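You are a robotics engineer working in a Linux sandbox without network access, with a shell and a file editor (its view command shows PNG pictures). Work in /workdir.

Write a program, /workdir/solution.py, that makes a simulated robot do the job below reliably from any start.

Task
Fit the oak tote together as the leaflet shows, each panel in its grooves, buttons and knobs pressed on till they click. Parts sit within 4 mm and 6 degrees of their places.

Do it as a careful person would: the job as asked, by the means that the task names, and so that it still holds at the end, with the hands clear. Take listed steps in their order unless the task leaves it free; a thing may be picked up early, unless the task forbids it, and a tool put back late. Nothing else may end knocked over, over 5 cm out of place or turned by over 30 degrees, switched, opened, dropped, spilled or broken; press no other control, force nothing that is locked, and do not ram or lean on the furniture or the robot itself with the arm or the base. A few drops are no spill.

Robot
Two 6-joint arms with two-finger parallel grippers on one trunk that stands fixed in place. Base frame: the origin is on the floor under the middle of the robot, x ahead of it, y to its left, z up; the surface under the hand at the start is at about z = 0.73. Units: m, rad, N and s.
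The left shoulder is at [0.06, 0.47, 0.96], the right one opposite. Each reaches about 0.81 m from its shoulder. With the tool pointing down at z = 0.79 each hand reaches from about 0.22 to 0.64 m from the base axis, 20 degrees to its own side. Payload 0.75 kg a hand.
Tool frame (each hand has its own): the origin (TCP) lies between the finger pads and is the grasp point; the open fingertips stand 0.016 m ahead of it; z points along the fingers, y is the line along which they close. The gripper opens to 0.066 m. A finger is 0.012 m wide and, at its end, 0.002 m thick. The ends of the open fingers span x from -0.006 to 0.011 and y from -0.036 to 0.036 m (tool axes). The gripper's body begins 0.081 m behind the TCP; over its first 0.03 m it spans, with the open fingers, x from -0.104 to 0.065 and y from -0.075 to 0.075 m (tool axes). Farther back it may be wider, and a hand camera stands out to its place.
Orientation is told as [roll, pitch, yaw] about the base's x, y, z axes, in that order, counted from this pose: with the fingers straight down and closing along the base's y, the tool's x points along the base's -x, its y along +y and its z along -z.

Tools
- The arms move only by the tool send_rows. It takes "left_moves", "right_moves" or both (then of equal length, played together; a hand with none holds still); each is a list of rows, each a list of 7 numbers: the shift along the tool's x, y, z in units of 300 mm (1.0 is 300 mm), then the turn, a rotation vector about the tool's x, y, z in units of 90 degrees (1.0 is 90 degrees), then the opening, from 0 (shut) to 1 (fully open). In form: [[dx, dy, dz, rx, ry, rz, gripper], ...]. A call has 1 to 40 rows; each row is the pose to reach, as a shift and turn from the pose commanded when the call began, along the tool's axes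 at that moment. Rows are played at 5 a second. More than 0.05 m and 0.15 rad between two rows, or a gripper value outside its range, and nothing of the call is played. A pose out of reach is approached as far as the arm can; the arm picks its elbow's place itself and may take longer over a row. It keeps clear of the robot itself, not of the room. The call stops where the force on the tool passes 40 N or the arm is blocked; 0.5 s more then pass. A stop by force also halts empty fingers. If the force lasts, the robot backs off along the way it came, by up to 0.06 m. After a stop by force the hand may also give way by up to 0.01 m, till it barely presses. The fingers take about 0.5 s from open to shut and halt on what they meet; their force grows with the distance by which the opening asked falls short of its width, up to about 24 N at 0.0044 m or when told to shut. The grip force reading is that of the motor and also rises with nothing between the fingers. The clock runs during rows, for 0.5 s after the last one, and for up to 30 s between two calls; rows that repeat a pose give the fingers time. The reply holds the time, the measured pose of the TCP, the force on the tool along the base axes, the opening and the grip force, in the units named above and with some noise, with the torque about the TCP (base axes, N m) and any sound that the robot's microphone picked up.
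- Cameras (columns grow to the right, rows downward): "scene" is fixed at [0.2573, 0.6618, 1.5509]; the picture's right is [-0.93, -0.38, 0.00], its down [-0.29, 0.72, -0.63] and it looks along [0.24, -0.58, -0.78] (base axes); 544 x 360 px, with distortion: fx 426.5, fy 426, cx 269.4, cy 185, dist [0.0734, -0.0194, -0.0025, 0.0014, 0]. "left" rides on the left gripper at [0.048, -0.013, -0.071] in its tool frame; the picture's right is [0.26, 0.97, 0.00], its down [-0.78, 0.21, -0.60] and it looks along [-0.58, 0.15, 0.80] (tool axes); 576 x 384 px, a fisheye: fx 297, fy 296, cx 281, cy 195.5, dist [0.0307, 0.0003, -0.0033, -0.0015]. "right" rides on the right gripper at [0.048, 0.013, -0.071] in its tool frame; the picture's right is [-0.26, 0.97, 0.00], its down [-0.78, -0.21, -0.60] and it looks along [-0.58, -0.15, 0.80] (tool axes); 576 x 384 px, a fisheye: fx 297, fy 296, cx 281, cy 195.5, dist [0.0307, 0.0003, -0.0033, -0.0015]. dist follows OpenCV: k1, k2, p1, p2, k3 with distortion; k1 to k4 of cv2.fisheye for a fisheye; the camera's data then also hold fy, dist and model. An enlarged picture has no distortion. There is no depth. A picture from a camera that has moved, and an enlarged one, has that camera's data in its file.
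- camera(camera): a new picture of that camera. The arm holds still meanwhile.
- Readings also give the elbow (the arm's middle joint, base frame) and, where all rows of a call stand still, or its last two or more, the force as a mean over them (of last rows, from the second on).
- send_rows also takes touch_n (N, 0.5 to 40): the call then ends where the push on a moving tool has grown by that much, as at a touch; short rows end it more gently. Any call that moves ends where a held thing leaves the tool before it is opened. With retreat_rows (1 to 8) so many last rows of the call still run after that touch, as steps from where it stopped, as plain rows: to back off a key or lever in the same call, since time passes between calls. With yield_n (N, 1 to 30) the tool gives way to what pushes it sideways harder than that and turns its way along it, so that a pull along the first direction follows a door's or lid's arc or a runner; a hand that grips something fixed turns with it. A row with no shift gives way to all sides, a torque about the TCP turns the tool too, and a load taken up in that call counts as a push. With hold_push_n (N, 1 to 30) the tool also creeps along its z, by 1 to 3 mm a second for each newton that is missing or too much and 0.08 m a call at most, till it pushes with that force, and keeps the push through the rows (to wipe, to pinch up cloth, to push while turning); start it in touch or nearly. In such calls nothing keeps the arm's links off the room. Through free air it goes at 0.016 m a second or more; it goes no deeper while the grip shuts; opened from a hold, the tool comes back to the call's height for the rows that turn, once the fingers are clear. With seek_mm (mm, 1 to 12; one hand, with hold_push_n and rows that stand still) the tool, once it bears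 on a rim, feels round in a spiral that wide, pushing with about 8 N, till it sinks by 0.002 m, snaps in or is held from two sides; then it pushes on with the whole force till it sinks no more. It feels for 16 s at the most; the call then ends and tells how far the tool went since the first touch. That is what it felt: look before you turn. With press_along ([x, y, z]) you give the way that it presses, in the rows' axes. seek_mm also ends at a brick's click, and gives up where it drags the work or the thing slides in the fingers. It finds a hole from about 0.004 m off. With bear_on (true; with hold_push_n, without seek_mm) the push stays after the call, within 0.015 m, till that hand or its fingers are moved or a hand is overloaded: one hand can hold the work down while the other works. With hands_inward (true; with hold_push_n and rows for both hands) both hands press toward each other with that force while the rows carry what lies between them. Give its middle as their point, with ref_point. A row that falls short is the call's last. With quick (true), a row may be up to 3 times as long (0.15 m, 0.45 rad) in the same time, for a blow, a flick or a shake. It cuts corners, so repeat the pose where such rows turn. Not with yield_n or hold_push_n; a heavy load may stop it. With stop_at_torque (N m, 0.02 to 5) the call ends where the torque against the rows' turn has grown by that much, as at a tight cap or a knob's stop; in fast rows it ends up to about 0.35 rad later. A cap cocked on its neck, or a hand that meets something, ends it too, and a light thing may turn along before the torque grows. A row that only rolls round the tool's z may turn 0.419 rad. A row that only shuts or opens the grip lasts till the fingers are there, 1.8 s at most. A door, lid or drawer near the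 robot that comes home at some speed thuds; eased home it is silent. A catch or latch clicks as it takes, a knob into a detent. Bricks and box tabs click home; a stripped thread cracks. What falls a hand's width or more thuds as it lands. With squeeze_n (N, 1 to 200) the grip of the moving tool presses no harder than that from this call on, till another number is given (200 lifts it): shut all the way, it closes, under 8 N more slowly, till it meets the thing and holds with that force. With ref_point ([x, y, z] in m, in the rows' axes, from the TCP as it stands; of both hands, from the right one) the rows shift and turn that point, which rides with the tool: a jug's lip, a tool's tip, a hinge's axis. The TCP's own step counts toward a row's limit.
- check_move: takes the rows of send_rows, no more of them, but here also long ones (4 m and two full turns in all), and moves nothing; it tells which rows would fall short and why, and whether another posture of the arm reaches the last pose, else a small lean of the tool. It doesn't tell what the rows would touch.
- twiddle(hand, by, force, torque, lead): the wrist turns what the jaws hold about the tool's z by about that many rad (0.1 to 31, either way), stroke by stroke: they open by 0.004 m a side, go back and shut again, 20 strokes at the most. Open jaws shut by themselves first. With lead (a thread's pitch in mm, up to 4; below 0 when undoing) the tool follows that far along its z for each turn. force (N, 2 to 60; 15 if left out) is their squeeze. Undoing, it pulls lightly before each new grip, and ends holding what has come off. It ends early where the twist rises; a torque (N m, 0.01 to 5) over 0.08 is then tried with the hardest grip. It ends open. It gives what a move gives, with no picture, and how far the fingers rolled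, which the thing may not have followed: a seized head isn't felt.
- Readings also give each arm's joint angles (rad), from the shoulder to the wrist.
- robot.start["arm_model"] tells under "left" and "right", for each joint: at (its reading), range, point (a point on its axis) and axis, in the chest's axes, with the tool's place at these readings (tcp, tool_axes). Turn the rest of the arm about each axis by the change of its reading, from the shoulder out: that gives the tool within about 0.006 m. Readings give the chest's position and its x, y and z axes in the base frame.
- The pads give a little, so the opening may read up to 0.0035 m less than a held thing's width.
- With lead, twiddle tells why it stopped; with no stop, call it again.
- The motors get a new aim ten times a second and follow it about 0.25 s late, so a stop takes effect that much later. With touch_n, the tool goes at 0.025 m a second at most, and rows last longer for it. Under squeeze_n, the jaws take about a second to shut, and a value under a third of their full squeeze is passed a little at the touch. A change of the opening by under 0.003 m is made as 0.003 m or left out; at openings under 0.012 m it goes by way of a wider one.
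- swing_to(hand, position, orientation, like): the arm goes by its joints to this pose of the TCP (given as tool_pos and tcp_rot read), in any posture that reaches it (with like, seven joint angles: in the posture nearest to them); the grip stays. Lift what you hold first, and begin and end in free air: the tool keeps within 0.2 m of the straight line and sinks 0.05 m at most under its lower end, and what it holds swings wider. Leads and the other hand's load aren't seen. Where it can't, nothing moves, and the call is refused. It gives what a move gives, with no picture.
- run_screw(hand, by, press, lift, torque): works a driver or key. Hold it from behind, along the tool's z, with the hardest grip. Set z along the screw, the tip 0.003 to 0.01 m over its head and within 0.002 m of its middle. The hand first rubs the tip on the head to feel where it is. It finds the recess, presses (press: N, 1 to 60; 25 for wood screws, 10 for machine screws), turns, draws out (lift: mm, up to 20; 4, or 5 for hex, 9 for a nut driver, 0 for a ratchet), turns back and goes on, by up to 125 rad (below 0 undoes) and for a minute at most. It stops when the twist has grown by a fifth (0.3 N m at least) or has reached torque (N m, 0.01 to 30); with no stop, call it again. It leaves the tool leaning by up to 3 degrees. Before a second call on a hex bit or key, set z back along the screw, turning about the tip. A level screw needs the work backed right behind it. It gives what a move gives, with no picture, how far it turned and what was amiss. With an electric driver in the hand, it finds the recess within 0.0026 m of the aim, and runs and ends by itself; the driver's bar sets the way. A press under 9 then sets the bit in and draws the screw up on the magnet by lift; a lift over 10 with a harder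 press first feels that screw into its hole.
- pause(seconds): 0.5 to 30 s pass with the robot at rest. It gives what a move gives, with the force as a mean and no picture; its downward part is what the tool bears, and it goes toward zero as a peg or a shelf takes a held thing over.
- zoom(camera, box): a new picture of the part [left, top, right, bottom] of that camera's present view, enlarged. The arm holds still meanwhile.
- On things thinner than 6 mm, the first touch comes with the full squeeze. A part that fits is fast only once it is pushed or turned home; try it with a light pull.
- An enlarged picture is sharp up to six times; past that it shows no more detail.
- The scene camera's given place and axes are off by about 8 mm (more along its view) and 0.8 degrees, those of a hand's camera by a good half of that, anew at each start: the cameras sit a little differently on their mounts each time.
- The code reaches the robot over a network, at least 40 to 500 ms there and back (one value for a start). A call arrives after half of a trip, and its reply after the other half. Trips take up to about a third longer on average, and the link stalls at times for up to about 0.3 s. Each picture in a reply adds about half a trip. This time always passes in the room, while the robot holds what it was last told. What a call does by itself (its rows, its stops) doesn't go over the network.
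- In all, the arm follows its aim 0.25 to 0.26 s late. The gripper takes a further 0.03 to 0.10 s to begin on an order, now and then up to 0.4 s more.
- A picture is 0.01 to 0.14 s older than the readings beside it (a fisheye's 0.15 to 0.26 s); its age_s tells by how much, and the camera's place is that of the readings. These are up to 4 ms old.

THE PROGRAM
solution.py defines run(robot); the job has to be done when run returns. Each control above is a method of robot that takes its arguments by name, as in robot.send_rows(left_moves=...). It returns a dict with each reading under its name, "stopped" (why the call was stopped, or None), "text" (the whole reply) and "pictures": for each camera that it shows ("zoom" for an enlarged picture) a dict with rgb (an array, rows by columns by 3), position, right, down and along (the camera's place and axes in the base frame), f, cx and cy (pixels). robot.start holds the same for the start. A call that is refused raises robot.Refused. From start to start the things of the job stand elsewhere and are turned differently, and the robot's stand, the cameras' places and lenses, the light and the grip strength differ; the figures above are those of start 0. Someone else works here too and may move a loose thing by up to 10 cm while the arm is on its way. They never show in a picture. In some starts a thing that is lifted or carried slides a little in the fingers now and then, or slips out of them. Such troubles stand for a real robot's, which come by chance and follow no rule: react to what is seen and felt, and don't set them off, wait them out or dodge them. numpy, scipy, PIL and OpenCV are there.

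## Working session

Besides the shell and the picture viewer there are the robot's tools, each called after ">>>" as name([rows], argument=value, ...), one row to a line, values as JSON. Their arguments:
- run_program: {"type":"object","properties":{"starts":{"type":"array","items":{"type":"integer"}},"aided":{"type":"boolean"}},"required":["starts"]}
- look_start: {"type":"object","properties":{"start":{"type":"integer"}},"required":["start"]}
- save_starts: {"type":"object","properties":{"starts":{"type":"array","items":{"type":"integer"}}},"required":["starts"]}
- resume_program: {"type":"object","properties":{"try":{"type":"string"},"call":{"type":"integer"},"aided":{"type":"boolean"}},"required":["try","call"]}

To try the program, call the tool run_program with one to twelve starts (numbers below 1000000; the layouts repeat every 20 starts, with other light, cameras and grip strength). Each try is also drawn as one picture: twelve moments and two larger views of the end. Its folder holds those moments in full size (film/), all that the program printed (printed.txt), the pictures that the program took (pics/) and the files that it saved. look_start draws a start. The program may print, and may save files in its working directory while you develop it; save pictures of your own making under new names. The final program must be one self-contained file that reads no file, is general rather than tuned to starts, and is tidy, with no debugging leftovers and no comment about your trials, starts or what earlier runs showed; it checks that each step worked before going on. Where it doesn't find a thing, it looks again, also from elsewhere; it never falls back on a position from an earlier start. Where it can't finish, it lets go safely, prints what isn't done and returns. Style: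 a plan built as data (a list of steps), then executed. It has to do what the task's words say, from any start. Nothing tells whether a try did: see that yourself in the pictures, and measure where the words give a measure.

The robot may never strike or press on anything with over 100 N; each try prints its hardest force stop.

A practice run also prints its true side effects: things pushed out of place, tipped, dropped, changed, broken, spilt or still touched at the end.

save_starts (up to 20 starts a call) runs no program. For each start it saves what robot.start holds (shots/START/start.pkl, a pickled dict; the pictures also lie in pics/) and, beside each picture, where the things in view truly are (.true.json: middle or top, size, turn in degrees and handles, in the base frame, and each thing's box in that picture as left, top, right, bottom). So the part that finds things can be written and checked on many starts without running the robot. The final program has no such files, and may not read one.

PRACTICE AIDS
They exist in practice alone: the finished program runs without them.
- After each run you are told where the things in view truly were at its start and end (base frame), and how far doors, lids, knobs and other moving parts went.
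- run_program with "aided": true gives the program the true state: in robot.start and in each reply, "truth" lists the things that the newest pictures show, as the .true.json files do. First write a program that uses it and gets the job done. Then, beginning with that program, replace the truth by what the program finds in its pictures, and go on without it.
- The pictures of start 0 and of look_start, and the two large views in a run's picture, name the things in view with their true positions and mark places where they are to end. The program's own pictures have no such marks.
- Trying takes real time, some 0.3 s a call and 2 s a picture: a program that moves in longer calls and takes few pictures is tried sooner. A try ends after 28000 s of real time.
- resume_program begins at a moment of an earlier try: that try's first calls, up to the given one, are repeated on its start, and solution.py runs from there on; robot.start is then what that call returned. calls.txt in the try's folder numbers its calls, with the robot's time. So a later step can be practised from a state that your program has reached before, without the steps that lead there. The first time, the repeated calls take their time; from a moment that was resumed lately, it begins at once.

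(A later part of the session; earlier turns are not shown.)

```bash
cd /workdir; cat src/a_geom.py src/f_room.py
```

```text
import itertools
import math
from collections import Counter

import cv2
import numpy as np
from scipy import ndimage
from scipy.linalg import block_diag
from scipy.sparse.csgraph import dijkstra
from scipy.spatial import ConvexHull, KDTree
from scipy.spatial.distance import cdist
from scipy.spatial.transform import Rotation

# --------------------------------------------------------------------------------------
# Poses (4 x 4 matrices, metres) and cameras
# --------------------------------------------------------------------------------------
EX, EY, EZ = np.eye(3)
MM = 0.001
DEG = math.pi / 180
TOOL_DOWN = np.diag([-1.0, 1.0, -1.0])


def unit(v):
    v = np.asarray(v, float)
    return v / (np.linalg.norm(v, axis=-1, keepdims=True) + 1e-12)


def norm(v):
    return float(np.linalg.norm(v))


def first(pair):
    return pair[0]


def wrap(angle, period=2 * math.pi):
    return (angle + period / 2) % period - period / 2


def rot(vec):
    return cv2.Rodrigues(np.asarray(vec, float).reshape(3, 1))[0]


def about(axis, angles):
    """Rotations about the x, y or z axis (0, 1, 2) for an array of angles."""
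    angles = np.asarray(angles, float)
    R = np.zeros(angles.shape + (3, 3))
    i, j = (axis + 1) % 3, (axis + 2) % 3
    R[..., axis, axis] = 1
    R[..., i, i] = R[..., j, j] = np.cos(angles)
    R[..., j, i] = np.sin(angles)
    R[..., i, j] = -R[..., j, i]
    return R


def rotvec(R):
    return Rotation.from_matrix(R[..., :3, :3]).as_rotvec()


def pose(R=None, p=(0, 0, 0)):
    """A pose, or an array of poses, from rotations and places."""
    R, p = np.eye(3) if R is None else R[..., :3, :3], np.asarray(p, float)
    T = np.zeros(np.broadcast_shapes(R.shape[:-2], p.shape[:-1]) + (4, 4))
    T[..., :3, :3], T[..., :3, 3], T[..., 3, 3] = R, p, 1
    return T


def shift(x=0.0, y=0.0, z=0.0):
    return pose(None, (x, y, z))


def upright(p, yaw=0.0):
    return pose(about(2, yaw), p)


def moved(T, d):
    return pose(T, T[..., :3, 3] + d)


def inv(T):
    R = np.swapaxes(T[..., :3, :3], -1, -2)
    return pose(R, -(R @ T[..., :3, 3:])[..., 0])


def apply(T, pts):
    return np.asarray(pts, float) @ T[:3, :3].T + T[:3, 3]


def twist(v, pivot=np.zeros(3)):
    """The motion that turns by v[3:] about the pivot and shifts it by v[:3]."""
    R = rot(v[3:])
    return pose(R, v[:3] + pivot - R @ pivot)


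def untwist(T, pivot=np.zeros(3)):
    return np.r_[apply(T, pivot) - pivot, rotvec(T)]


def turns(count):
    return upright((0, 0, 0), np.arange(count) * 2 * math.pi / count)


def yaw_of(T):
    return math.atan2(T[1, 0], T[0, 0])


def turn_between(A, B):
    return np.arccos(np.clip((np.sum(A[..., :3, :3] * B[..., :3, :3], (-1, -2)) - 1) / 2, -1, 1))


def blend(A, B, s):
    return pose(A[:3, :3] @ rot(s * rotvec(A[:3, :3].T @ B[:3, :3])), (1 - s) * A[:3, 3] + s * B[:3, 3])


def shares(steps):
    """Even shares of a way, up to the whole of it, for more than so many steps."""
    return np.linspace(0, 1, 2 + int(steps))[1:]


def axes_from(z, y):
    """Rotation with the given z axis and a y axis as near to y as it can be."""
    z = unit(z)
    y = unit(y - z * np.dot(y, z))
    return np.column_stack([np.cross(y, z), y, z])


def nearest_rotation(M):
    U, _, Vt = np.linalg.svd(M)
    return U @ Vt


def spread(shifts, turns, axes=np.eye(3)):
    """Covariance of a motion from its standard deviations, in mm and degrees, along the given axes."""
    A = np.kron(np.eye(2), axes[:3, :3])
    return A @ np.diag(np.r_[np.ones(3) * shifts * MM, np.ones(3) * turns * DEG] ** 2) @ A.T


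def lever_to(start, end):
    """Turns a twist about one point into the same twist about another."""
    A = np.eye(6)
    A[:3, 3:] = np.cross(np.eye(3), end - start).T
    return A


def carried(cov, start, end):
    """The covariance of a twist about one point, told about another."""
    A = lever_to(start, end)
    return A @ cov @ A.T


class Picture:
    """One picture with its lens; `T` is the camera's pose."""

    def __init__(self, data):
        self.rgb = np.ascontiguousarray(data["rgb"])
        self.h, self.w = self.rgb.shape[:2]
        self.f = np.array([data["f"], data.get("fy", data["f"])], float)
        self.c = np.array([data["cx"], data["cy"]], float)
        self.fisheye = np.array(data["dist"], float) if data.get("model") == "fisheye" else None
        self.T = pose(nearest_rotation(np.column_stack([data["right"], data["down"], data["along"]])), data["position"])
        self.screens = []
        self.tones = None

    def bent(self, t):
        k, t2 = self.fisheye, t * t
        return 1 + t2 * (k[0] + t2 * (k[1] + t2 * (k[2] + t2 * k[3])))

    def pixels(self, P):
        """Pixels of points given in the camera's frame."""
        P = np.asarray(P, float)
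        if self.fisheye is None:
            return P[..., :2] / np.maximum(P[..., 2:], 1e-4) * self.f + self.c
        r = np.hypot(P[..., 0], P[..., 1]) + 1e-12
        t = np.minimum(np.arctan2(r, P[..., 2]), 1.6)
        return P[..., :2] * (t * self.bent(t) / r)[..., None] * self.f + self.c

    def rays(self, uv):
        """Unit directions, in the camera's frame, of pixels."""
        flat = (np.asarray(uv, float) - self.c) / self.f
        if self.fisheye is None:
            return unit(np.concatenate([flat, np.ones(flat.shape[:-1] + (1,))], -1))
        t = d = np.linalg.norm(flat, axis=-1) + 1e-12
        for _ in range(8):
            t = d / self.bent(t)
        return np.concatenate([flat * (np.sin(t) / d)[..., None], np.cos(t)[..., None]], -1)

    def project(self, pts):
        return self.pixels(apply(inv(self.T), pts))

    def on_level(self, uv, z):
        """Where the rays of these pixels meet the level plane at height z."""
        d = self.rays(uv) @ self.T[:3, :3].T
        return self.T[:3, 3] + d * ((z - self.T[2, 3]) / np.minimum(d[..., 2:], -1e-3))

    def inside(self, uv, margin=0):
        return ((uv[..., 0] >= margin) & (uv[..., 0] <= self.w - 1 - margin)
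                & (uv[..., 1] >= margin) & (uv[..., 1] <= self.h - 1 - margin))

    def tone(self):
        """The picture in channels in which an edge counts alike in light and in shade."""
        if self.tones is None:
            v = np.log(cv2.GaussianBlur(self.rgb.astype(np.float32), (0, 0), 0.7) + 20)
            chroma = cv2.GaussianBlur(np.dstack([v[..., 0] - v[..., 2], v[..., 0] - v[..., 1]]), (0, 0), 0.8)
            self.tones = np.dstack([v.mean(2), chroma * np.float32([1.0, 1.2])])
        return self.tones


# --------------------------------------------------------------------------------------
# The room: what stands where, and ways through it
# --------------------------------------------------------------------------------------
TABLE = 0.73
UP = EZ
NEVER = 1e3
PITCHED = 13 * DEG   # the angle between the fingers and a line of sight that passes well ahead of them
STRIDE = np.array([0.6, 0.6, 0.45, 0.2, 0.25, 0.12])   # metres that the hand sweeps for a radian of each joint
TRUNK = Boxes.between([[(-0.3, -0.5, -0.175), (0.118, 0.5, -0.115)], [(-0.1, -0.08, -0.13), (0.08, 0.08, 0.04)]])
UNSURVEYED = Boxes.between([[(0.2, -1, 0), (1.2, 1, TABLE + 0.21)], [(0.66, -1, 0), (1.2, 1, 1.1)]])


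class NoWay(Trouble):
    """No free way to a pose was found, and the hand has not moved."""


def looking(arm, target, distance, heading, tilt, roll=0.0):
    """Tool poses from which the camera sees the target between the fingers; `tilt` is counted from straight down."""
    sight = about(2, heading) @ about(1, -tilt) @ TOOL_DOWN @ about(2, roll)
    R = sight @ about(1, PITCHED)
    return pose(R, target - sight[:, :, 2] * distance[:, None] - R @ arm.mount[:3, 3])


class Room:
    def __init__(self, robot):
        self.arms = left, right = [Arm(robot, "left"), Arm(robot, "right")]
        left.partner, right.partner = right, left
        self.things, self.mat, self.table = [], None, TABLE
        self.trunk = sum((TRUNK.at(shift(*arm.chain.shoulder)) for arm in self.arms), Boxes())
        self.furniture, self.fringe = UNSURVEYED, Boxes()

    def idle(self):
        return [arm for arm in self.arms if not arm.held]

    def holder(self):
        return next((arm for arm in self.arms if arm.held), None)

    def all(self, kind):
        return [thing for thing in self.things if thing.kind == kind]

    def standing(self, without=()):
        return [thing for thing in self.things if thing not in without and all(thing is not a.held for a in self.arms)]

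    def support(self, point):
        """The height of the board, mat or table under a point."""
        for board in self.all("base") + self.all("stand") + [self.mat]:
            if (np.abs(apply(inv(board.T), point)[:2]) < board.shape.extent.max(0)[:2]).all():
                return board.T[2, 3]
        return self.table

    def bodies(self, without=()):
        return sum((thing.shape.bulk.at(thing.T) for thing in self.standing(without)), self.furniture)

    def obstacles(self, arm=None, without=()):
        """All that `arm` must keep clear of; with no arm, all but the arms."""
        boxes = self.bodies(without) + self.trunk + self.fringe
        if arm:
            other = arm.partner
            boxes += other.boxes(other.q, load=other.held not in without)
        return boxes

    def solids(self, without=()):
        """The things that may hide something from a camera."""
        return [thing.solid() for thing in self.things if thing not in without]

    def way_up(self, thing, least):
        """How far a part has to be lifted to come free of all that stands about it."""
        rises = np.arange(least, 0.17, 0.01)
        gaps = thing.shape.bulk.at(moved(thing.T, np.outer(rises, UP))).gap(self.bodies([thing]))
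        return rises[np.argmax(gaps > 2 * MM)]

    def free_spots(self, thing, obstacles):
        """Roomy places, well apart and near to both hands: what bears each, the point, and a cost for the crowding."""
        tops, found = [self.mat] + self.all("stand") * (thing.kind in TINTS), []
        for top in tops:
            hx, hy = top.shape.extent.max(0)[:2] - 0.022
            points = apply(top.T, list(itertools.product(np.arange(-hx, hx, 0.01), np.arange(-hy, hy, 0.01), [0])))
            above = obstacles.bounds()[0][:, 2] + obstacles.bounds()[1][:, 2] > top.T[2, 3] + 3 * MM
            clear = Boxes.between([(0, 0, 0), (0, 0, 0.1)]).at(pose(None, points)).gap(Boxes(obstacles.T[above], obstacles.half[above]), 0.08)
            far = np.max([np.linalg.norm((points - arm.chain.shoulder)[:, :2], axis=1) for arm in self.arms], 0)
            found += [(max(d, 0.57) - 2.5 * c, top, p, 2 - c / 0.04) for p, c, d in zip(points, clear, far) if c > 0.028]
        spots = []
        for _, top, point, crowded in sorted(found, key=first):
            if len(spots) < 12 and all(norm(point - spot[1]) > 0.04 for spot in spots):
                spots.append((top, point, crowded))
        return spots

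    def bears(self, top, thing, T):
        """For each pose, whether the thing would lie wholly on that top and clear of all else."""
        boxes = thing.shape.bulk.at(inv(top.T) @ T)
        centres, halves = boxes.bounds()
        others = sum((one.shape.bulk.at(inv(top.T) @ one.T) for one in self.standing([thing, top])), Boxes())
        return ((np.abs(centres) + halves)[..., :2] < top.shape.extent.max(0)[:2]).all((-1, -2)) & (boxes.gap(others) > 0.012)

    def ways_out(self, arm, q):
        """Postures with the hand higher up, drawn back along its fingers, or drawn in toward its shoulder."""
        T = arm.tool(q)
        inward = unit((arm.chain.shoulder - T[:3, 3]) * (1, 1, 0))
        shifts = [UP * up - T[:3, 2] * back + inward * drawn for up in (0, 0.02, 0.05, 0.1, 0.17)
                  for back, drawn in ((0, 0), (0.025, 0), (0.06, 0), (0.12, 0), (0, 0.04), (0, 0.1))]
        options = arm.posture(moved(T, np.array(shifts[1:])))
        return options[(arm.chain.room(options) > -0.06) & (np.abs(options - q).max(1) < 1.5)]

    def route(self, arm, goal, margin, samples):
        """Postures that lead to the goal with the margin kept, or as much of it as the ends allow; or None."""
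        ends, obstacles, rng = np.array([arm.want, goal]), self.obstacles(arm), np.random.default_rng(samples)
        room_at_ends = arm.boxes(ends).gap(obstacles)

        def free(q):
            allowed = (room_at_ends + 0.15 * cdist(q * STRIDE, ends * STRIDE)).min(1)
            return arm.boxes(q).gap(obstacles, margin) > np.minimum(margin, allowed) - 1.5 * MM

        def line(a, b):
            return np.linspace(a, b, 2 + int(norm((b - a) * STRIDE) / 0.008))

        nodes = np.vstack([self.ways_out(arm, q) for q in ends] + [ends])
        a, b = rng.choice(nodes, (2, samples))
        mixed = a + (b - a) * rng.random((samples, 6)) + rng.normal(size=(samples, 6)) * rng.random((samples, 1)) * 0.12 / STRIDE
        nodes = np.vstack([nodes[:-2], mixed[arm.chain.room(mixed) > 0]])
        nodes = np.vstack([ends, nodes[free(nodes)]])
        costs, tried = cdist(nodes * STRIDE, nodes * STRIDE) ** 1.3, set()
        for _ in range(60 + samples):
            before = dijkstra(costs, indices=1, return_predecessors=True)[1]
            way = [0]
            while way[-1] > 1 or len(way) == 1:
                way.append(before[way[-1]])
            if way[-1] != 1:
                return None
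            for i, j in zip(way, way[1:]):
                if (i, j) not in tried and not free(line(nodes[i], nodes[j])).all():
                    costs[i, j] = costs[j, i] = 0
                    break
                tried.add((i, j))
            else:
                corners = nodes[way]
                path = [corners[:1]]
                while len(corners) > 1:
                    k = next(k for k in range(len(corners) - 1, 0, -1) if k == 1 or free(line(corners[0], corners[k])).all())
                    path.append(line(corners[0], corners[k])[1:])
                    corners = corners[k:]
                return np.vstack(path)
        return None

    def go(self, arm, T):
        """Takes the hand to a pose by a free way, the slower the nearer it passes to anything."""
        if arm.room(T) < -0.14:
            raise Trouble(f"out of the {arm.name} hand's reach")
        paths = (self.route(arm, arm.posture(T), margin * MM, samples) for margin, samples in ((20, 40), (14, 200), (8, 400)))
        path = next((path for path in paths if path is not None), None)
        if path is None:
            raise NoWay(f"no free way for the {arm.name} hand")
        gaps = ndimage.minimum_filter1d(arm.boxes(path).gap(self.obstacles(arm), 0.035), 7)
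        stopped = arm.follow(path, np.maximum(gaps, 0.012))
        if stopped:
            raise Trouble(f"the {arm.name} hand was stopped: {stopped}")

    def set_opening(self, arm, opening):
        """Opens or narrows empty fingers, after drawing them clear of whatever they stand beside."""
        if arm.held or abs(opening - arm.opening) < MM:
            return
        q, obstacles = np.vstack([arm.want, self.ways_out(arm, arm.want)]), self.obstacles(arm)
        gaps = np.min([arm.boxes(q, gap).gap(obstacles, 0.015) for gap in np.linspace(arm.gap, opening, 5)], 0)
        best = np.argmax(gaps - 0.01 * np.linalg.norm((q - q[0]) * STRIDE, axis=1))
        if best:
            self.go(arm, arm.tool(q[best]))
        arm.grip(opening, 2)

    def park(self, arm):
        T = pose(about(2, -0.3 * arm.side) @ TOOL_DOWN, (0.3, 0.47 * arm.side, 1.05))
        if norm(arm.tool()[:3, 3] - T[:3, 3]) > 0.03:
            self.go(arm, T)

    def make_way(self, arm, poses):
        """Sends the other arm home if it stands near where this one is going."""
        other = arm.partner
        if arm.boxes(arm.posture(np.array(poses))).gap(other.boxes(other.q), 0.06).min() < 0.05:
            self.park(other)

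    def watch(self, arm, points, poses, along):
        """Puts this arm's camera where it sees the points roughly along a line, clear of the working hand, which will
        pass through `poses`. Tells whether there is such a place."""
        worker, target = arm.partner, np.mean(points, 0)
        grid = np.array(list(itertools.product((0.17, 0.22, 0.28, 0.35, 0.43), np.arange(-12, 12) * 15 * DEG,
                                               np.arange(25, 80, 10) * DEG)))
        T = np.concatenate([arm.tool(arm.want)[None], looking(arm, target, *grid.T)])
        q, cameras = arm.posture(T), T @ arm.mount
        rays, sight = target - cameras[:, :3, 3], T[:, :3, :3] @ about(1, -PITCHED)[:, 2]
        length, rays = np.linalg.norm(rays, axis=1), unit(rays)
        cost = 3 - 3 * (unit(rays[:, :2]) @ along[:2]) ** 2 + (length / 0.25) ** 2 + 4 * (rays[:, 2] + 0.55) ** 2
        cost += 0.1 * np.sum((q - arm.want) ** 2, 1) + 0.7 * (np.arange(len(T)) > 0)
        cost[(arm.chain.room(q) < 0.08) | (np.sum(rays * sight, 1) < 0.97)] = NEVER
        order = np.argsort(cost)[:min(150, (cost < NEVER).sum())]
        passing = worker.boxes(worker.posture(np.array(poses)), FULL_GAP)
        obstacles = self.obstacles(arm) + Boxes(passing.T.reshape(-1, 4, 4), np.tile(passing.half, (len(poses), 1)))
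        solids, barred = self.solids() + worker.solids(worker.q), []
        free = order[arm.boxes(q[order], FULL_GAP).gap(obstacles) > 0.028] if len(order) else ()
        for k in sorted(free, key=lambda k: cost[k] + 6 * hidden(cameras[k, :3, 3], np.array(points), solids).mean()):
            if len(barred) < 3 and all(norm(q[k] - q[j]) > 0.5 for j in barred):
                try:
                    if k:
                        self.set_opening(arm, FULL_GAP)
                        self.go(arm, T[k])
                    return True
                except NoWay:
                    barred.append(k)
        return False

    def viewpoint(self, arm, target, distance, heading, tilt, roll=0.0):
        """The free tool pose nearest to the wish from which the camera looks at the target."""
        grid = np.array(list(itertools.product((0, 0.03, 0.06, 0.1, 0.15, 0.2), np.arange(-6, 7) * 15 * DEG,
                                               np.arange(-3, 6) * 10 * DEG)))
        T = looking(arm, target, *(grid + (distance, heading, tilt)).T, roll)
        q = arm.posture(T)
        cost = np.sum((grid / (0.06, 30 * DEG, 15 * DEG)) ** 2, 1)
        order = [k for k in np.argsort(cost) if arm.chain.room(q[k]) > 0.1]
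        obstacles = self.obstacles(arm)
        for part in np.array_split(order, 1 + len(order) // 30):
            free = part[arm.boxes(q[part], None if arm.held else FULL_GAP).gap(obstacles) > 0.025] if len(part) else []
            if len(free):
                return T[free[0]]
        return None
```

```bash
cd /workdir; cat src/g_search.py src/g_find.py src/g_plan_view.py
```

```text
# --------------------------------------------------------------------------------------
# Telling what stands where
# --------------------------------------------------------------------------------------
LYING, ON_EDGE, LEVEL = about(1, math.pi / 2), about(0, math.pi / 2), np.eye(3)
STILL = [LEVEL]
FALLEN = [about(2, yaw) @ about(1, pitch * DEG) for yaw in (0, math.pi) for pitch in (0, -12, 12)]
LEANING = [about(2, yaw) @ about(1, pitch * DEG) @ about(0, roll * DEG)
           for yaw in (0, math.pi) for pitch in (0, -13, 13, -26, 26) for roll in (0, 45)]
PROPPED = (MAT + 14 * MM, MAT + 7 * MM, MAT + 21 * MM)
RESTS = {   # how a kind of part may rest, the heights above the table of what may bear it, and how it may lean there
    "panel": [(LEVEL, (MAT + 4.7 * MM, MAT), STILL)],
    "tall post": [(LEVEL, (MAT + BOARD - TENON_LENGTH,), STILL), (LYING, (MAT, 0), FALLEN), (LYING, PROPPED, LEANING)],
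    "corner post": [(LEVEL, (MAT, 0), STILL), (LYING, (MAT, 0), FALLEN), (LYING, PROPPED, LEANING)],
    "bar": [(LEVEL, (MAT, 0), STILL), (ON_EDGE, (MAT, 0), STILL), (LEVEL, PROPPED, LEANING[:10]),
            (ON_EDGE, PROPPED, LEANING[:10:2])],
}
TINTS = {"button": (0.42, 9), "knob": (0.1, 0.42)}
CAP_TURNS = ([LEVEL, about(0, math.pi)] + [about(2, k * math.pi / 3) @ about(1, 27 * DEG) for k in range(6)]
             + [about(2, k * math.pi / 6) @ LYING for k in range(12)])
TWINS = {"corner post": turns(4), "tall post": turns(4)[:2]}   # turns that leave the outline as it is
KIT = {"panel": 6, "tall post": 2, "button": 4, "knob": 2, "bar": 1, "corner post": 4}
HOLDERS = {"tall post": "stand", "panel": "rack"}
FRINGE = Boxes.between([[(x, side * (MAT_HALF[1] + y), -MAT), (0.6, side, z)] for side in (-1, 1)   # room that is left to
                        for x, y, z in ((-0.25, 0.1, 0.035), (MAT_HALF[0] + 0.05, 0.13, 0.115))])   # things beside the mat
SURE, LIKELY = 0.44, 0.37   # how well the pictures must show a part


def showing(pic, thing, solids):
    """The share of a thing that a picture should show."""
    eye, points = pic.T[:3, 3], apply(thing.T, thing.shape.extent[::1 + len(thing.shape.extent) // 16])
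    shown = pic.inside(pic.project(points), 5) & ((points - eye) @ pic.T[:3, 2] > 0)
    if shown.any():
        shown &= ~hidden(eye, points, [(shape, pic.T @ T) for shape, T in pic.screens] + in_view(pic, solids), 2 * MM)
    return shown.mean()


def best_fit(pics, solids, kind, poses, cov, guesses=30, count=6):
    """Fits a thing near each pose to the pictures that show it best; gives the best share of edges found and its pose."""
    fits = []
    for T in poses:
        thing = Thing(kind, T)
        worth = [showing(pic, thing, solids) ** 2 * pic.f[0] / norm(thing.middle() - pic.T[:3, 3]) for pic in pics]
        some = [pics[k] for k in np.argsort(worth)[::-1][:count] if worth[k] > 0.15 * max(worth)]
        found = Fit(some, [thing.solid()], solids, thing.middle(), cov, guesses, 540 // max(len(some), 3))
        fits.append((found.score * min(1.0, 0.4 + 0.6 * len(some) / min(3, len(pics))), found.motion @ T))
    return max(fits, key=first)


def groove_signs(pic, post, solids):
    """For each side of a post: 1 if the picture shows a groove's dark stripe on it, -1 if it shows none, else 0."""
    eye, signs, solids = pic.T[:3, 3], np.zeros(4), solids + [(shape, pic.T @ T) for shape, T in pic.screens]
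    across, up = np.meshgrid(np.linspace(-9, 9, 19) * MM, np.linspace(6, 65, 20) * MM)
    for k, side in enumerate(post.T @ turns(4)):
        points = apply(side, np.dstack([np.full(up.shape, POST_HALF), across, up]))
        ray, uv = unit(eye - points.mean((0, 1))) @ side[:3, :3], pic.project(points)
        if ray[0] > max(0.15, 0.55 * abs(ray[1])):
            rows = (pic.inside(uv, 3) & ~hidden(eye, points.reshape(-1, 3), solids, -1.5 * MM).reshape(up.shape)).all(1)
            if rows.sum() > 3:
                light = sample(pic.tone()[..., 0], uv[rows])
                dip = np.median(np.minimum(light[:, :6].max(1), light[:, -6:].max(1)) - light[:, 4:-4].min(1))
                signs[k] = int(dip > 0.3) - int(dip < 0.15)
    return signs


def cap_poses(room, kind, place):
    """The ways in which a button or knob can rest at a place: flat, on its side, or tipped over an edge."""
    extent, poses = SHAPES[kind].extent, []
    supports = {room.support(place + (x, y, 0)) for x, y in square(0, 0, 7 * MM)}
    for R, support in itertools.product(CAP_TURNS, supports):
        middle = R[:, 2] * extent[:, 2].max() / 2
        poses.append(pose(R, (*(place - middle)[:2], support - (extent @ R[2]).min())))
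    return poses


class Search:
    """Finds things in pictures from many sides, within a window of the table."""

    def __init__(self, room, pics, lowest, highest):
        self.room, self.pics, self.view = room, pics, PlanView(pics, lowest, highest)

    def best(self, kind, poses, cov, **options):
        return best_fit(self.pics, [one.solid() for one in self.room.standing()], kind, poses, cov, **options)

    def fixture(self, kind, poses):
        """The level thing that fits the pictures best near one of the poses."""
        _, T = self.best(kind, poses, spread((2, 2, 0.5), (0.1, 0.1, 0.7)), count=12)
        return Thing(kind, upright((*T[:2, 3], poses[0][2, 3]), yaw_of(T)))

    def board(self, kind, z, half):
        return self.fixture(kind, [T for _, T in self.view.outlines(z, half, 2)])

    def rack(self, z):
        """The rack with its panels, from the row that their upper edges form."""
        tops = [T for _, T in self.view.outlines(z + SLOTS[0][2, 3] + PANEL_HALF[2], PANEL_HALF[:2], 9)]
        poses = [upright((*T[:2, 3], z), yaw_of(T) - math.pi / 2) @ shift(x=-slot[0, 3]) for T in tops[:4] for slot in SLOTS]
        misses = [sum(min(0.015, *(norm((T @ slot - top)[:2, 3]) for top in tops)) for slot in SLOTS) for T in poses]
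        return self.fixture("full rack", [poses[k] for k in np.argsort(misses)[:3]])

    def leaflet(self, beyond):
        _, foot = self.view.outlines(self.room.table, (0, 0.21), 1, 20 * DEG, self.view.xy[..., 0] > beyond)[0]
        poses = [foot @ pose(about(1, 30 * DEG), (0, y, 4 * MM)) for y in np.linspace(-0.15, 0.15, 11)]
        return Thing("leaflet", self.best("leaflet", poses, spread((3, 12, 3), (0.3, 3, 0.7), foot), count=14)[1])

    def guesses(self, kind):
        """Batches of places, each with how plain it is, the poses that the part may have there and their covariance."""
        shape, table = SHAPES[kind], self.room.table
        if kind in TINTS:
            radius, _, height = shape.extent.max(0)
            for support in (MAT, MAT + BOARD):
                yield [(share, cap_poses(self.room, kind, T[:3, 3]), spread((2.5, 2.5, 1), 7))
                       for share, T in self.view.blobs(table + support + height / 2, radius, *TINTS[kind], 20) if share > 0.2]
        for R, supports, leans in RESTS.get(kind, ()):
            body = shape.cores.reshape(-1, 3)
            body = (body[body[:, 2] >= 0] if kind in TWINS else body) @ R.T
            half, middle = np.ptp(body, axis=0)[:2] / 2, (body.min(0) + body.max(0)) / 2
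            ways = [pose(lean @ R, -UP * np.ptp(body[:, 2]) / 2) @ shift(*-R.T @ middle) for lean in leans]
            tilt = 0.7 if leans is STILL and kind != "bar" else 5
            for support in supports:
                places = self.view.outlines(table + support + body[:, 2].max() - (shape.extent @ R[2]).min(), half, 60)
                yield [(share, [T @ way for way in ways], spread((2, 2, 0.8 + 0.6 * tilt), (tilt, tilt, 0.06 / max(half))))
                       for share, T in places]

    def free(self, kind, T, slack=4.5 * MM):
        """Whether a part could be there without sinking into anything but its own holder."""
        holders = self.room.all(HOLDERS.get(kind)) if T[2, 2] > 0.95 else []
        return SHAPES[kind].bulk.at(T).gap(self.room.bodies(holders)) > -slack

    def find(self, kind, count):
        """Adds the parts of a kind that it finds to the room, looking on till it is sure of so many."""
        found, sure = [], 0
        for batch in self.guesses(kind):
            batch = ((share, [T for T in poses if self.free(kind, T, 5.5 * MM if kind == "panel" else 9 * MM)], cov) for share, poses, cov in batch)
            for share, poses, cov in itertools.islice((guess for guess in batch if guess[1]), count - sure + 4):
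                score, T = self.best(kind, poses, cov)
                if score > 0.25:
                    score, T = self.best(kind, T @ TWINS.get(kind, turns(1)), cov / 4, guesses=10, count=8)
                    found.append((math.sqrt(score * share), T))
            sure += self.admit(kind, found, SURE, len(found))
            if sure >= count:
                return
        self.admit(kind, found, LIKELY, count - sure)

    def find_missing(self):
        for kind, count in missing(self.room).items():
            self.find(kind, count)

    def admit(self, kind, found, least, most):
        added = 0
        for score, T in sorted(found, key=first, reverse=True):
            if score > least and added < most and self.free(kind, T):
                thing, solids = Thing(kind, T), [one.solid() for one in self.room.standing()]
                if kind in GROOVES:
                    thing.signs += np.sign(sum(groove_signs(pic, thing, solids) for pic in self.pics))
                self.room.things.append(thing)
                added += 1
        return added


def table_window(base):
    return base.T[:3, 3] - (0.27, 0.5, 0), base.T[:3, 3] + (0.33, 0.52, 0)


def survey(room, calibration, pics):
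    """Finds the fixtures, calibrates the arms anew on them, and finds the parts."""
    base = calibration.landmarks[0]
    search, top = Search(room, pics, *table_window(base)), base.T[2, 3]
    mat, stand, rack = search.board("mat", top - BOARD, MAT_HALF), search.board("stand", top, STAND_HALF), search.rack(top - BOARD)
    for doubt in (spread(3, 0.6), spread(1, 0.25)):
        calibration.sightings = []
        for pic, landmark in itertools.product(pics, (base, stand, rack, mat)):
            solids = [one.solid() for one in (base, stand, rack) if one is not landmark]
            found = Fit([pic], [landmark.solid()], solids, pic.T[:3, 3] + 0.3 * pic.T[:3, 2], doubt)
            if found.score > 0.45 and found.support > 8:
                calibration.add(pic, landmark, found, found.motion @ landmark.T)
        calibration.solve()
        for pic in pics:
            pic.arm.correct(pic)
    search = Search(room, pics, *table_window(base))
    room.mat, room.table = mat, mat.T[2, 3] - MAT
    leaflet = search.leaflet(base.T[0, 3] + 0.18)
    room.furniture = (Boxes.between([(0.2, -1, 0), (1.2, 1, room.table)]) + mat.shape.bulk.at(mat.T)
                      + leaflet.shape.bulk.at(leaflet.T))
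    room.fringe = FRINGE.at(mat.T)
    room.things = [base, stand, Thing("rack", rack.T)] + [Thing("panel", rack.T @ slot) for slot in SLOTS]
    search.find_missing()


def search_about(room, place, reach):
    """A search in new pictures of all that is within `reach` of a place."""
    target = np.array([*place[:2], room.table + 0.03])
    arm = min(room.idle(), key=lambda arm: norm(target - arm.chain.shoulder))
    pics = [look_at(room, arm, target, 0.11 + reach, swing, 25, reach) for swing in (-75, -25, 25, 75)]
    if sum(map(bool, pics)) < 2:
        raise Trouble("no hand can look there")
    return Search(room, [pic for pic in pics if pic], target - reach, target + reach)


def look_for_missing(room):
    """Looks over the whole table for the parts that the room lacks."""
    base = room.all("base")[0]
    for swing in (20, -20):
        if missing(room):
            Search(room, look_round(room, base, swing), *table_window(base)).find_missing()


def missing(room):
    return {kind: count - len(room.all(kind)) for kind, count in KIT.items() if count > len(room.all(kind))}


# --------------------------------------------------------------------------------------
# Finding the base board, and calibrating the arms on it
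# --------------------------------------------------------------------------------------
def board_guesses(pic, least):
    """Places of the base board that fit at least so many of its six holes to dark spots in a picture."""
    z = TABLE + MAT + BOARD
    xy = np.stack(np.meshgrid(np.arange(0.2, 0.85, 1.5 * MM), np.arange(-0.6, 0.6, 1.5 * MM), indexing="ij"), -1)
    uv = pic.project(np.dstack([xy, np.full(xy.shape[:2], z)]))
    light = sample(pic.tone()[..., 0], uv)
    dark = cv2.blur(cv2.morphologyEx(light, cv2.MORPH_BLACKHAT, np.ones((13, 13), np.uint8)), (7, 7))
    peaks = (dark == cv2.dilate(dark, np.ones((15, 15), np.uint8))) & (dark > 0.25) & pic.inside(uv, 4)
    spots = (xy[peaks] @ (1, 1j))[np.argsort(-dark[peaks])[:40]]
    holes = np.array(HOLES) @ (1, 1j)
    guesses = []
    for a, b in itertools.permutations(spots, 2):
        if abs(abs(b - a) / PITCH - 1) < 0.1:
            for i, j in ((0, 1), (0, 3), (1, 4), (1, 2)):
                turn = (b - a) / (holes[j] - holes[i])
                centre = a - holes[i] * turn
                misses = np.abs((centre + holes * turn)[:, None] - spots).min(1)
                guesses.append((np.maximum(1 - (misses / (12 * MM)) ** 2, 0).sum(), centre, turn))
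    kept = []
    for votes, centre, turn in sorted(guesses, key=lambda g: -g[0]):
        if votes > least - 0.7 and len(kept) < 3 and all(abs(centre - T[:2, 3] @ (1, 1j)) > 0.03 for T in kept):
            kept.append(upright((centre.real, centre.imag, z), wrap(np.angle(turn), math.pi)))
    return kept


def sight_board(pic, known):
    """The fit of the base board in a picture from an uncalibrated camera, and its pose there."""
    guesses = [T for T in board_guesses(pic, 4 if known else 5) if not known or norm((T - known.T)[:2, 3]) < PITCH / 2]
    fits = [(Fit([pic], [(SHAPES["base"], T)], [], T[:3, 3], spread((5, 5, 12), (2.5, 2.5, 2)), 200), T) for T in guesses]
    found, T = max(fits, key=lambda f: f[0].support, default=(None, None))
    return (found, found.motion @ T) if found and found.score > 0.45 and found.support > 18 else (None, None)


def look_at(room, arm, target, distance, swing, tilt, reach, roll=0):
    """A picture of all within `reach` of the target; `swing` is counted from the arm's own bearing on it."""
    bearing = math.atan2(*(target - arm.chain.shoulder)[1::-1])
    T = room.viewpoint(arm, target, distance, bearing + swing * arm.side * DEG, tilt * DEG, roll * arm.side * DEG)
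    if T is None:
        return None
    room.set_opening(arm, FULL_GAP)
    room.make_way(arm, [T])
    room.go(arm, T)
    pic = arm.picture(target, reach)
    pic.screens += [(one.held.shape, inv(pic.T) @ one.held.T) for one in room.arms if one.held]
    return pic


def calibrate(room):
    """Sights the base board from several postures of each arm. Gives the calibration and the pictures."""
    calibration, base, pics, target = Calibration(room.arms), None, [], np.array([0.48, -0.06, TABLE])
    elsewhere = itertools.cycle((0.15, -0.27, -0.06))
    for arm in room.arms:
        room.park(arm.partner)
        seen = 0
        for distance, swing, tilt, roll in SIGHTINGS * 3:
            reach = 0.23 if base else 0.3
            pic = look_at(room, arm, target, distance, swing, tilt, reach, roll) if seen < len(SIGHTINGS) else None
            if pic is None:
                continue
            if not any(one.arm is arm for one in pics):
                arm.find_mount([pic, arm.picture(arm.tool()[:3, 3], 0.055)])
            pics.append(pic)
            found, T = sight_board(pic, base)
            if found:
                base = base or Thing("base", upright(T[:3, 3], yaw_of(T)))
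                calibration.add(pic, base, found, T)
                calibration.solve()
                seen += 1
            if base:
                target = base.T[:3, 3]
            else:
                target = (board_guesses(pic, 4) + [shift(0.48, next(elsewhere), TABLE)])[0][:3, 3]
        if seen < 3:
            raise Trouble(f"the {arm.name} camera does not find the base board")
    for pic in pics:
        pic.arm.correct(pic)
    return calibration, pics


def look_round(room, base, turned=0):
    """Pictures of the table on both sides of the base board, each place from several sides."""
    pics = []
    for arm in room.arms[::-1]:
        for x, y, swings in SURVEY:
            target = np.array([*(base.T[:2, 3] + (x, y * arm.side)), TABLE + 0.03])
            pics += [look_at(room, arm, target, 0.35, swing + turned, 28, 0.23) for swing in swings]
        room.park(arm)
    return [pic for pic in pics if pic]


SIGHTINGS = [(0.36, 20, 20, 0), (0.33, 50, 25, 25), (0.3, -30, 35, -20), (0.3, 5, 45, 30), (0.3, 40, 45, -35)]
SURVEY = [(-0.13, 0.1, (60, -60)), (0.1, 0.17, (-40, 40)), (0.1, 0.35, (45, -45)), (-0.12, 0.34, (-75, 0, 75))]


# --------------------------------------------------------------------------------------
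# Many pictures laid over each other on level planes, to find what stands on the table
# --------------------------------------------------------------------------------------
CELL, BINS = 2 * MM, 12


def open_pixels(pic):
    """Where in a picture the robot's own hands do not show."""
    uv = np.stack(np.meshgrid(np.arange(3.5, pic.w, 8), np.arange(3.5, pic.h, 8)), -1)
    covered = hidden(np.zeros(3), 0.3 * pic.rays(uv).reshape(-1, 3), pic.screens, -2 * MM).reshape(uv.shape[:2])
    return cv2.resize(cv2.dilate(covered.astype(np.uint8), None), (pic.w, pic.h), interpolation=cv2.INTER_NEAREST) == 0


def edge_pixels(pic, allowed):
    """Pixels on edges, with the edges' directions and strengths."""
    gx, gy = (cv2.Sobel(pic.tone(), cv2.CV_32F, *order, scale=1 / 8) for order in ((1, 0), (0, 1)))
    xx, yy, xy = (gx * gx).sum(2), (gy * gy).sum(2), (gx * gy).sum(2)
    angle, size = np.arctan2(2 * xy, xx - yy) / 2, np.sqrt(np.hypot(2 * xy, xx - yy))
    dx, dy = ((2000 * size * f(angle)).astype(np.int16) for f in (np.cos, np.sin))
    v, u = np.nonzero((cv2.Canny(dx, dy, 25, 45, L2gradient=True) > 0) & allowed)
    return (np.column_stack([u, v]).astype(float), np.column_stack([-np.sin(angle[v, u]), np.cos(angle[v, u])]),
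            size[v, u] / (size[v, u] + 0.025))


def redness(pic):
    """High on the painted buttons, middling on the knobs and low on wood and mat, in any light."""
    v = np.log(cv2.GaussianBlur(pic.rgb.astype(np.float32), (0, 0), 1.0) + 6)
    red = v[..., 0] + v[..., 2] - 2 * v[..., 1]
    return np.minimum(red - np.median(red), v[..., 0] - v[..., 1] - 0.05)


class PlanView:
    def __init__(self, pics, lowest, highest):
        self.pics, self.lowest = pics, np.array(lowest[:2])
        self.size = tuple(np.ceil((np.array(highest[:2]) - self.lowest) / CELL).astype(int))
        self.xy = self.lowest + CELL * np.stack(np.indices(self.size), -1)
        self.open = [open_pixels(pic) for pic in pics]
        self.edges = [edge_pixels(pic, allowed) for pic, allowed in zip(pics, self.open)]
        self.levels = {}

    def views(self, z, step=1):
        """For each picture, the pixels of the cells at height z, and which of the cells it shows well."""
        P = np.insert(self.xy[::step, ::step], 2, z, -1)
        for pic, allowed in zip(self.pics, self.open):
            uv, ray = pic.project(P), P - pic.T[:3, 3]
            shown = pic.inside(uv, 2) & (ray @ pic.T[:3, 2] > 0.02) & (np.hypot(ray[..., 0], ray[..., 1]) < -1.7 * ray[..., 2])
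            yield uv, shown & (sample(allowed.astype(np.uint8), uv) > 0)

    def level(self, z):
        """For each direction and cell at height z, the share of the pictures that show such an edge there."""
        key = round(z / MM)
        if key not in self.levels:
            total, count = np.zeros((BINS,) + self.size, np.float32), np.zeros(self.size, np.float32)
            for pic, (uv, along, strength), (_, shown) in zip(self.pics, self.edges, self.views(z, 4)):
                shown = np.kron(shown, np.ones((4, 4), bool))[:self.size[0], :self.size[1]]
                at = pic.on_level(uv, z)[:, :2]
                along = unit(pic.on_level(uv + along, z)[:, :2] - at)
                turn, votes = np.arctan2(along[:, 1], along[:, 0]) * BINS / math.pi, np.zeros_like(total)
                for aside, weight in ((-0.9, 0.7), (0.9, 0.7), (-0.35, 1), (0.35, 1)):
                    cells = np.round((at - self.lowest) / CELL + aside * along[:, ::-1] * (1, -1)).astype(int)
                    on = ((cells >= 0) & (cells < self.size)).all(1)
                    for near in (np.floor(turn[on]), np.ceil(turn[on])):
                        votes[near.astype(int) % BINS, cells[on, 0], cells[on, 1]] = weight * strength[on]
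                total += votes * shown
                count += shown
            self.levels[key] = total / (count + 1)
        return self.levels[key]

    def line(self, edges, middle, direction, half):
        """The mean of the edges along a line at that offset from each cell."""
        n = int(np.clip(half / CELL, 2, 24))
        steps = np.round((middle + np.outer((np.arange(n) + 0.5) / n * 2 - 1, direction) * half) / CELL).astype(int)
        pad = np.abs(steps).max()
        plane = np.pad(edges[round(math.atan2(direction[1], direction[0]) * BINS / math.pi) % BINS], pad)
        return sum(plane[i:i + self.size[0], j:j + self.size[1]] for i, j in steps + pad) / n

    def peaks(self, score, most, apart):
        top = (score == cv2.dilate(score, np.ones((2 * int(apart / CELL) + 1,) * 2, np.uint8))) & (score > 0)
        return [tuple(cell) for cell in np.argwhere(top)[np.argsort(-score[top])[:most]]]

    def outlines(self, z, half, most, swing=90 * DEG, allowed=True):
        """The best places, as (score, pose) pairs, for a level rectangle at height z, or a line if it has no width."""
        swing = min(swing, 45 * DEG) if half[0] == half[1] else swing
        yaws = np.linspace(-swing, swing, int(swing * max(half) / CELL / 1.1) + 4, endpoint=False)
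        best, turn, edges = np.zeros(self.size, np.float32), np.zeros(self.size), self.level(z)
        for yaw in yaws:
            axes = about(2, yaw)[:2, :2].T
            sides = [(self.line(edges, side * half[1 - k] * axes[1 - k], axes[k], half[k]), half[k] ** 0.5)
                     for k in (0, 1) for side in (-1, 1) if half[k]]
            score = np.exp(sum(np.log(side + 0.03) * weight for side, weight in sides) / sum(w for _, w in sides))
            turn[score > best] = yaw
            best = np.maximum(best, score).astype(np.float32)
        return [(best[c], upright((*self.xy[c], z), turn[c])) for c in self.peaks(best * allowed, most, 0.012)]

    def blobs(self, z, radius, low, high, most):
        """The best places for a round thing at height z whose redness lies between the bounds."""
        total, count = 0, 0
        for pic, (uv, shown) in zip(self.pics, self.views(z)):
            red = sample(redness(pic), uv)
            total, count = total + ((red > low) & (red < high) & shown), count + shown
        score = cv2.GaussianBlur((total / (count + 1)).astype(np.float32), (0, 0), 0.45 * radius / CELL)
        return [(score[c], shift(*self.xy[c], z)) for c in self.peaks(score, most, radius)]
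```

```bash
cd /workdir; cat runs/0[23]*_start*/out.txt 2>/dev/null | grep PRINT | sed -E 's/PRINT \[[^]]*\] //; s/^[a-z ]+: //' | cut -c1-90 | sed -E 's/row [0-9]+/row N/; s/(left|right) hand/X hand/g' | sort | uniq -c | sort -rn | head -50; grep -l "panel is not between" runs/*/out.txt
```

```text
     48 no grasp brings a knob to its place
     20 the corner post is not where it was seen
     15 no panel was to be seen
     11 the panel has slipped in the fingers
      9 the far right post does not go in
      9 the button is not where it was seen
      8 the knob has slipped in the fingers
      8 no grasp brings the corner post to its place
      8 no grasp brings a panel to its place
      7 the button has slipped in the fingers
      7 no grasp brings the button to its place
      6 the far knob does not go in
      6 a move of the X hand was refused: row N steps farther than a row can; nothing moved
      5 the button is not in its place
      4 the far knob does not sit right
      4 the base is not where it was seen
      4 the X hand did not get hold of the corner post
      3 the near knob does not sit right
      3 the corner post is no longer where it was seen
      3 the bar is not where it was seen
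      3 the X hand cannot go straight there
      2 the panel is not between the fingers
      2 the near left post does not go in
      2 the knob is not where it was seen
      2 the knob is no longer where it was seen
      2 the corner post has slipped in the fingers
      2 the X hand was stopped: stopped in row N (X hand): the held thing left the tool; t
      2 the X hand did not get hold of the panel
      1 the tall post is not in its place
      1 the tall post has slipped in the fingers
      1 the panel is not where it was seen
      1 the panel is not in its place
      1 the knob is not in its place
      1 the grooves of the corner post face the wrong way
      1 the far left post does not go in
      1 the far left panel does not sit right
      1 the corner post is not between the fingers
      1 the bar is not between the fingers
      1 the X hand was stopped: stopped in row N (X hand): the held thing left the tool; the
      1 the X hand did not get hold of the bar
      1 out of the X hand's reach
      1 no grasp brings the knob to its place
      1 no free way for the X hand
runs/027_start20/out.txt
runs/027_start29/out.txt
```

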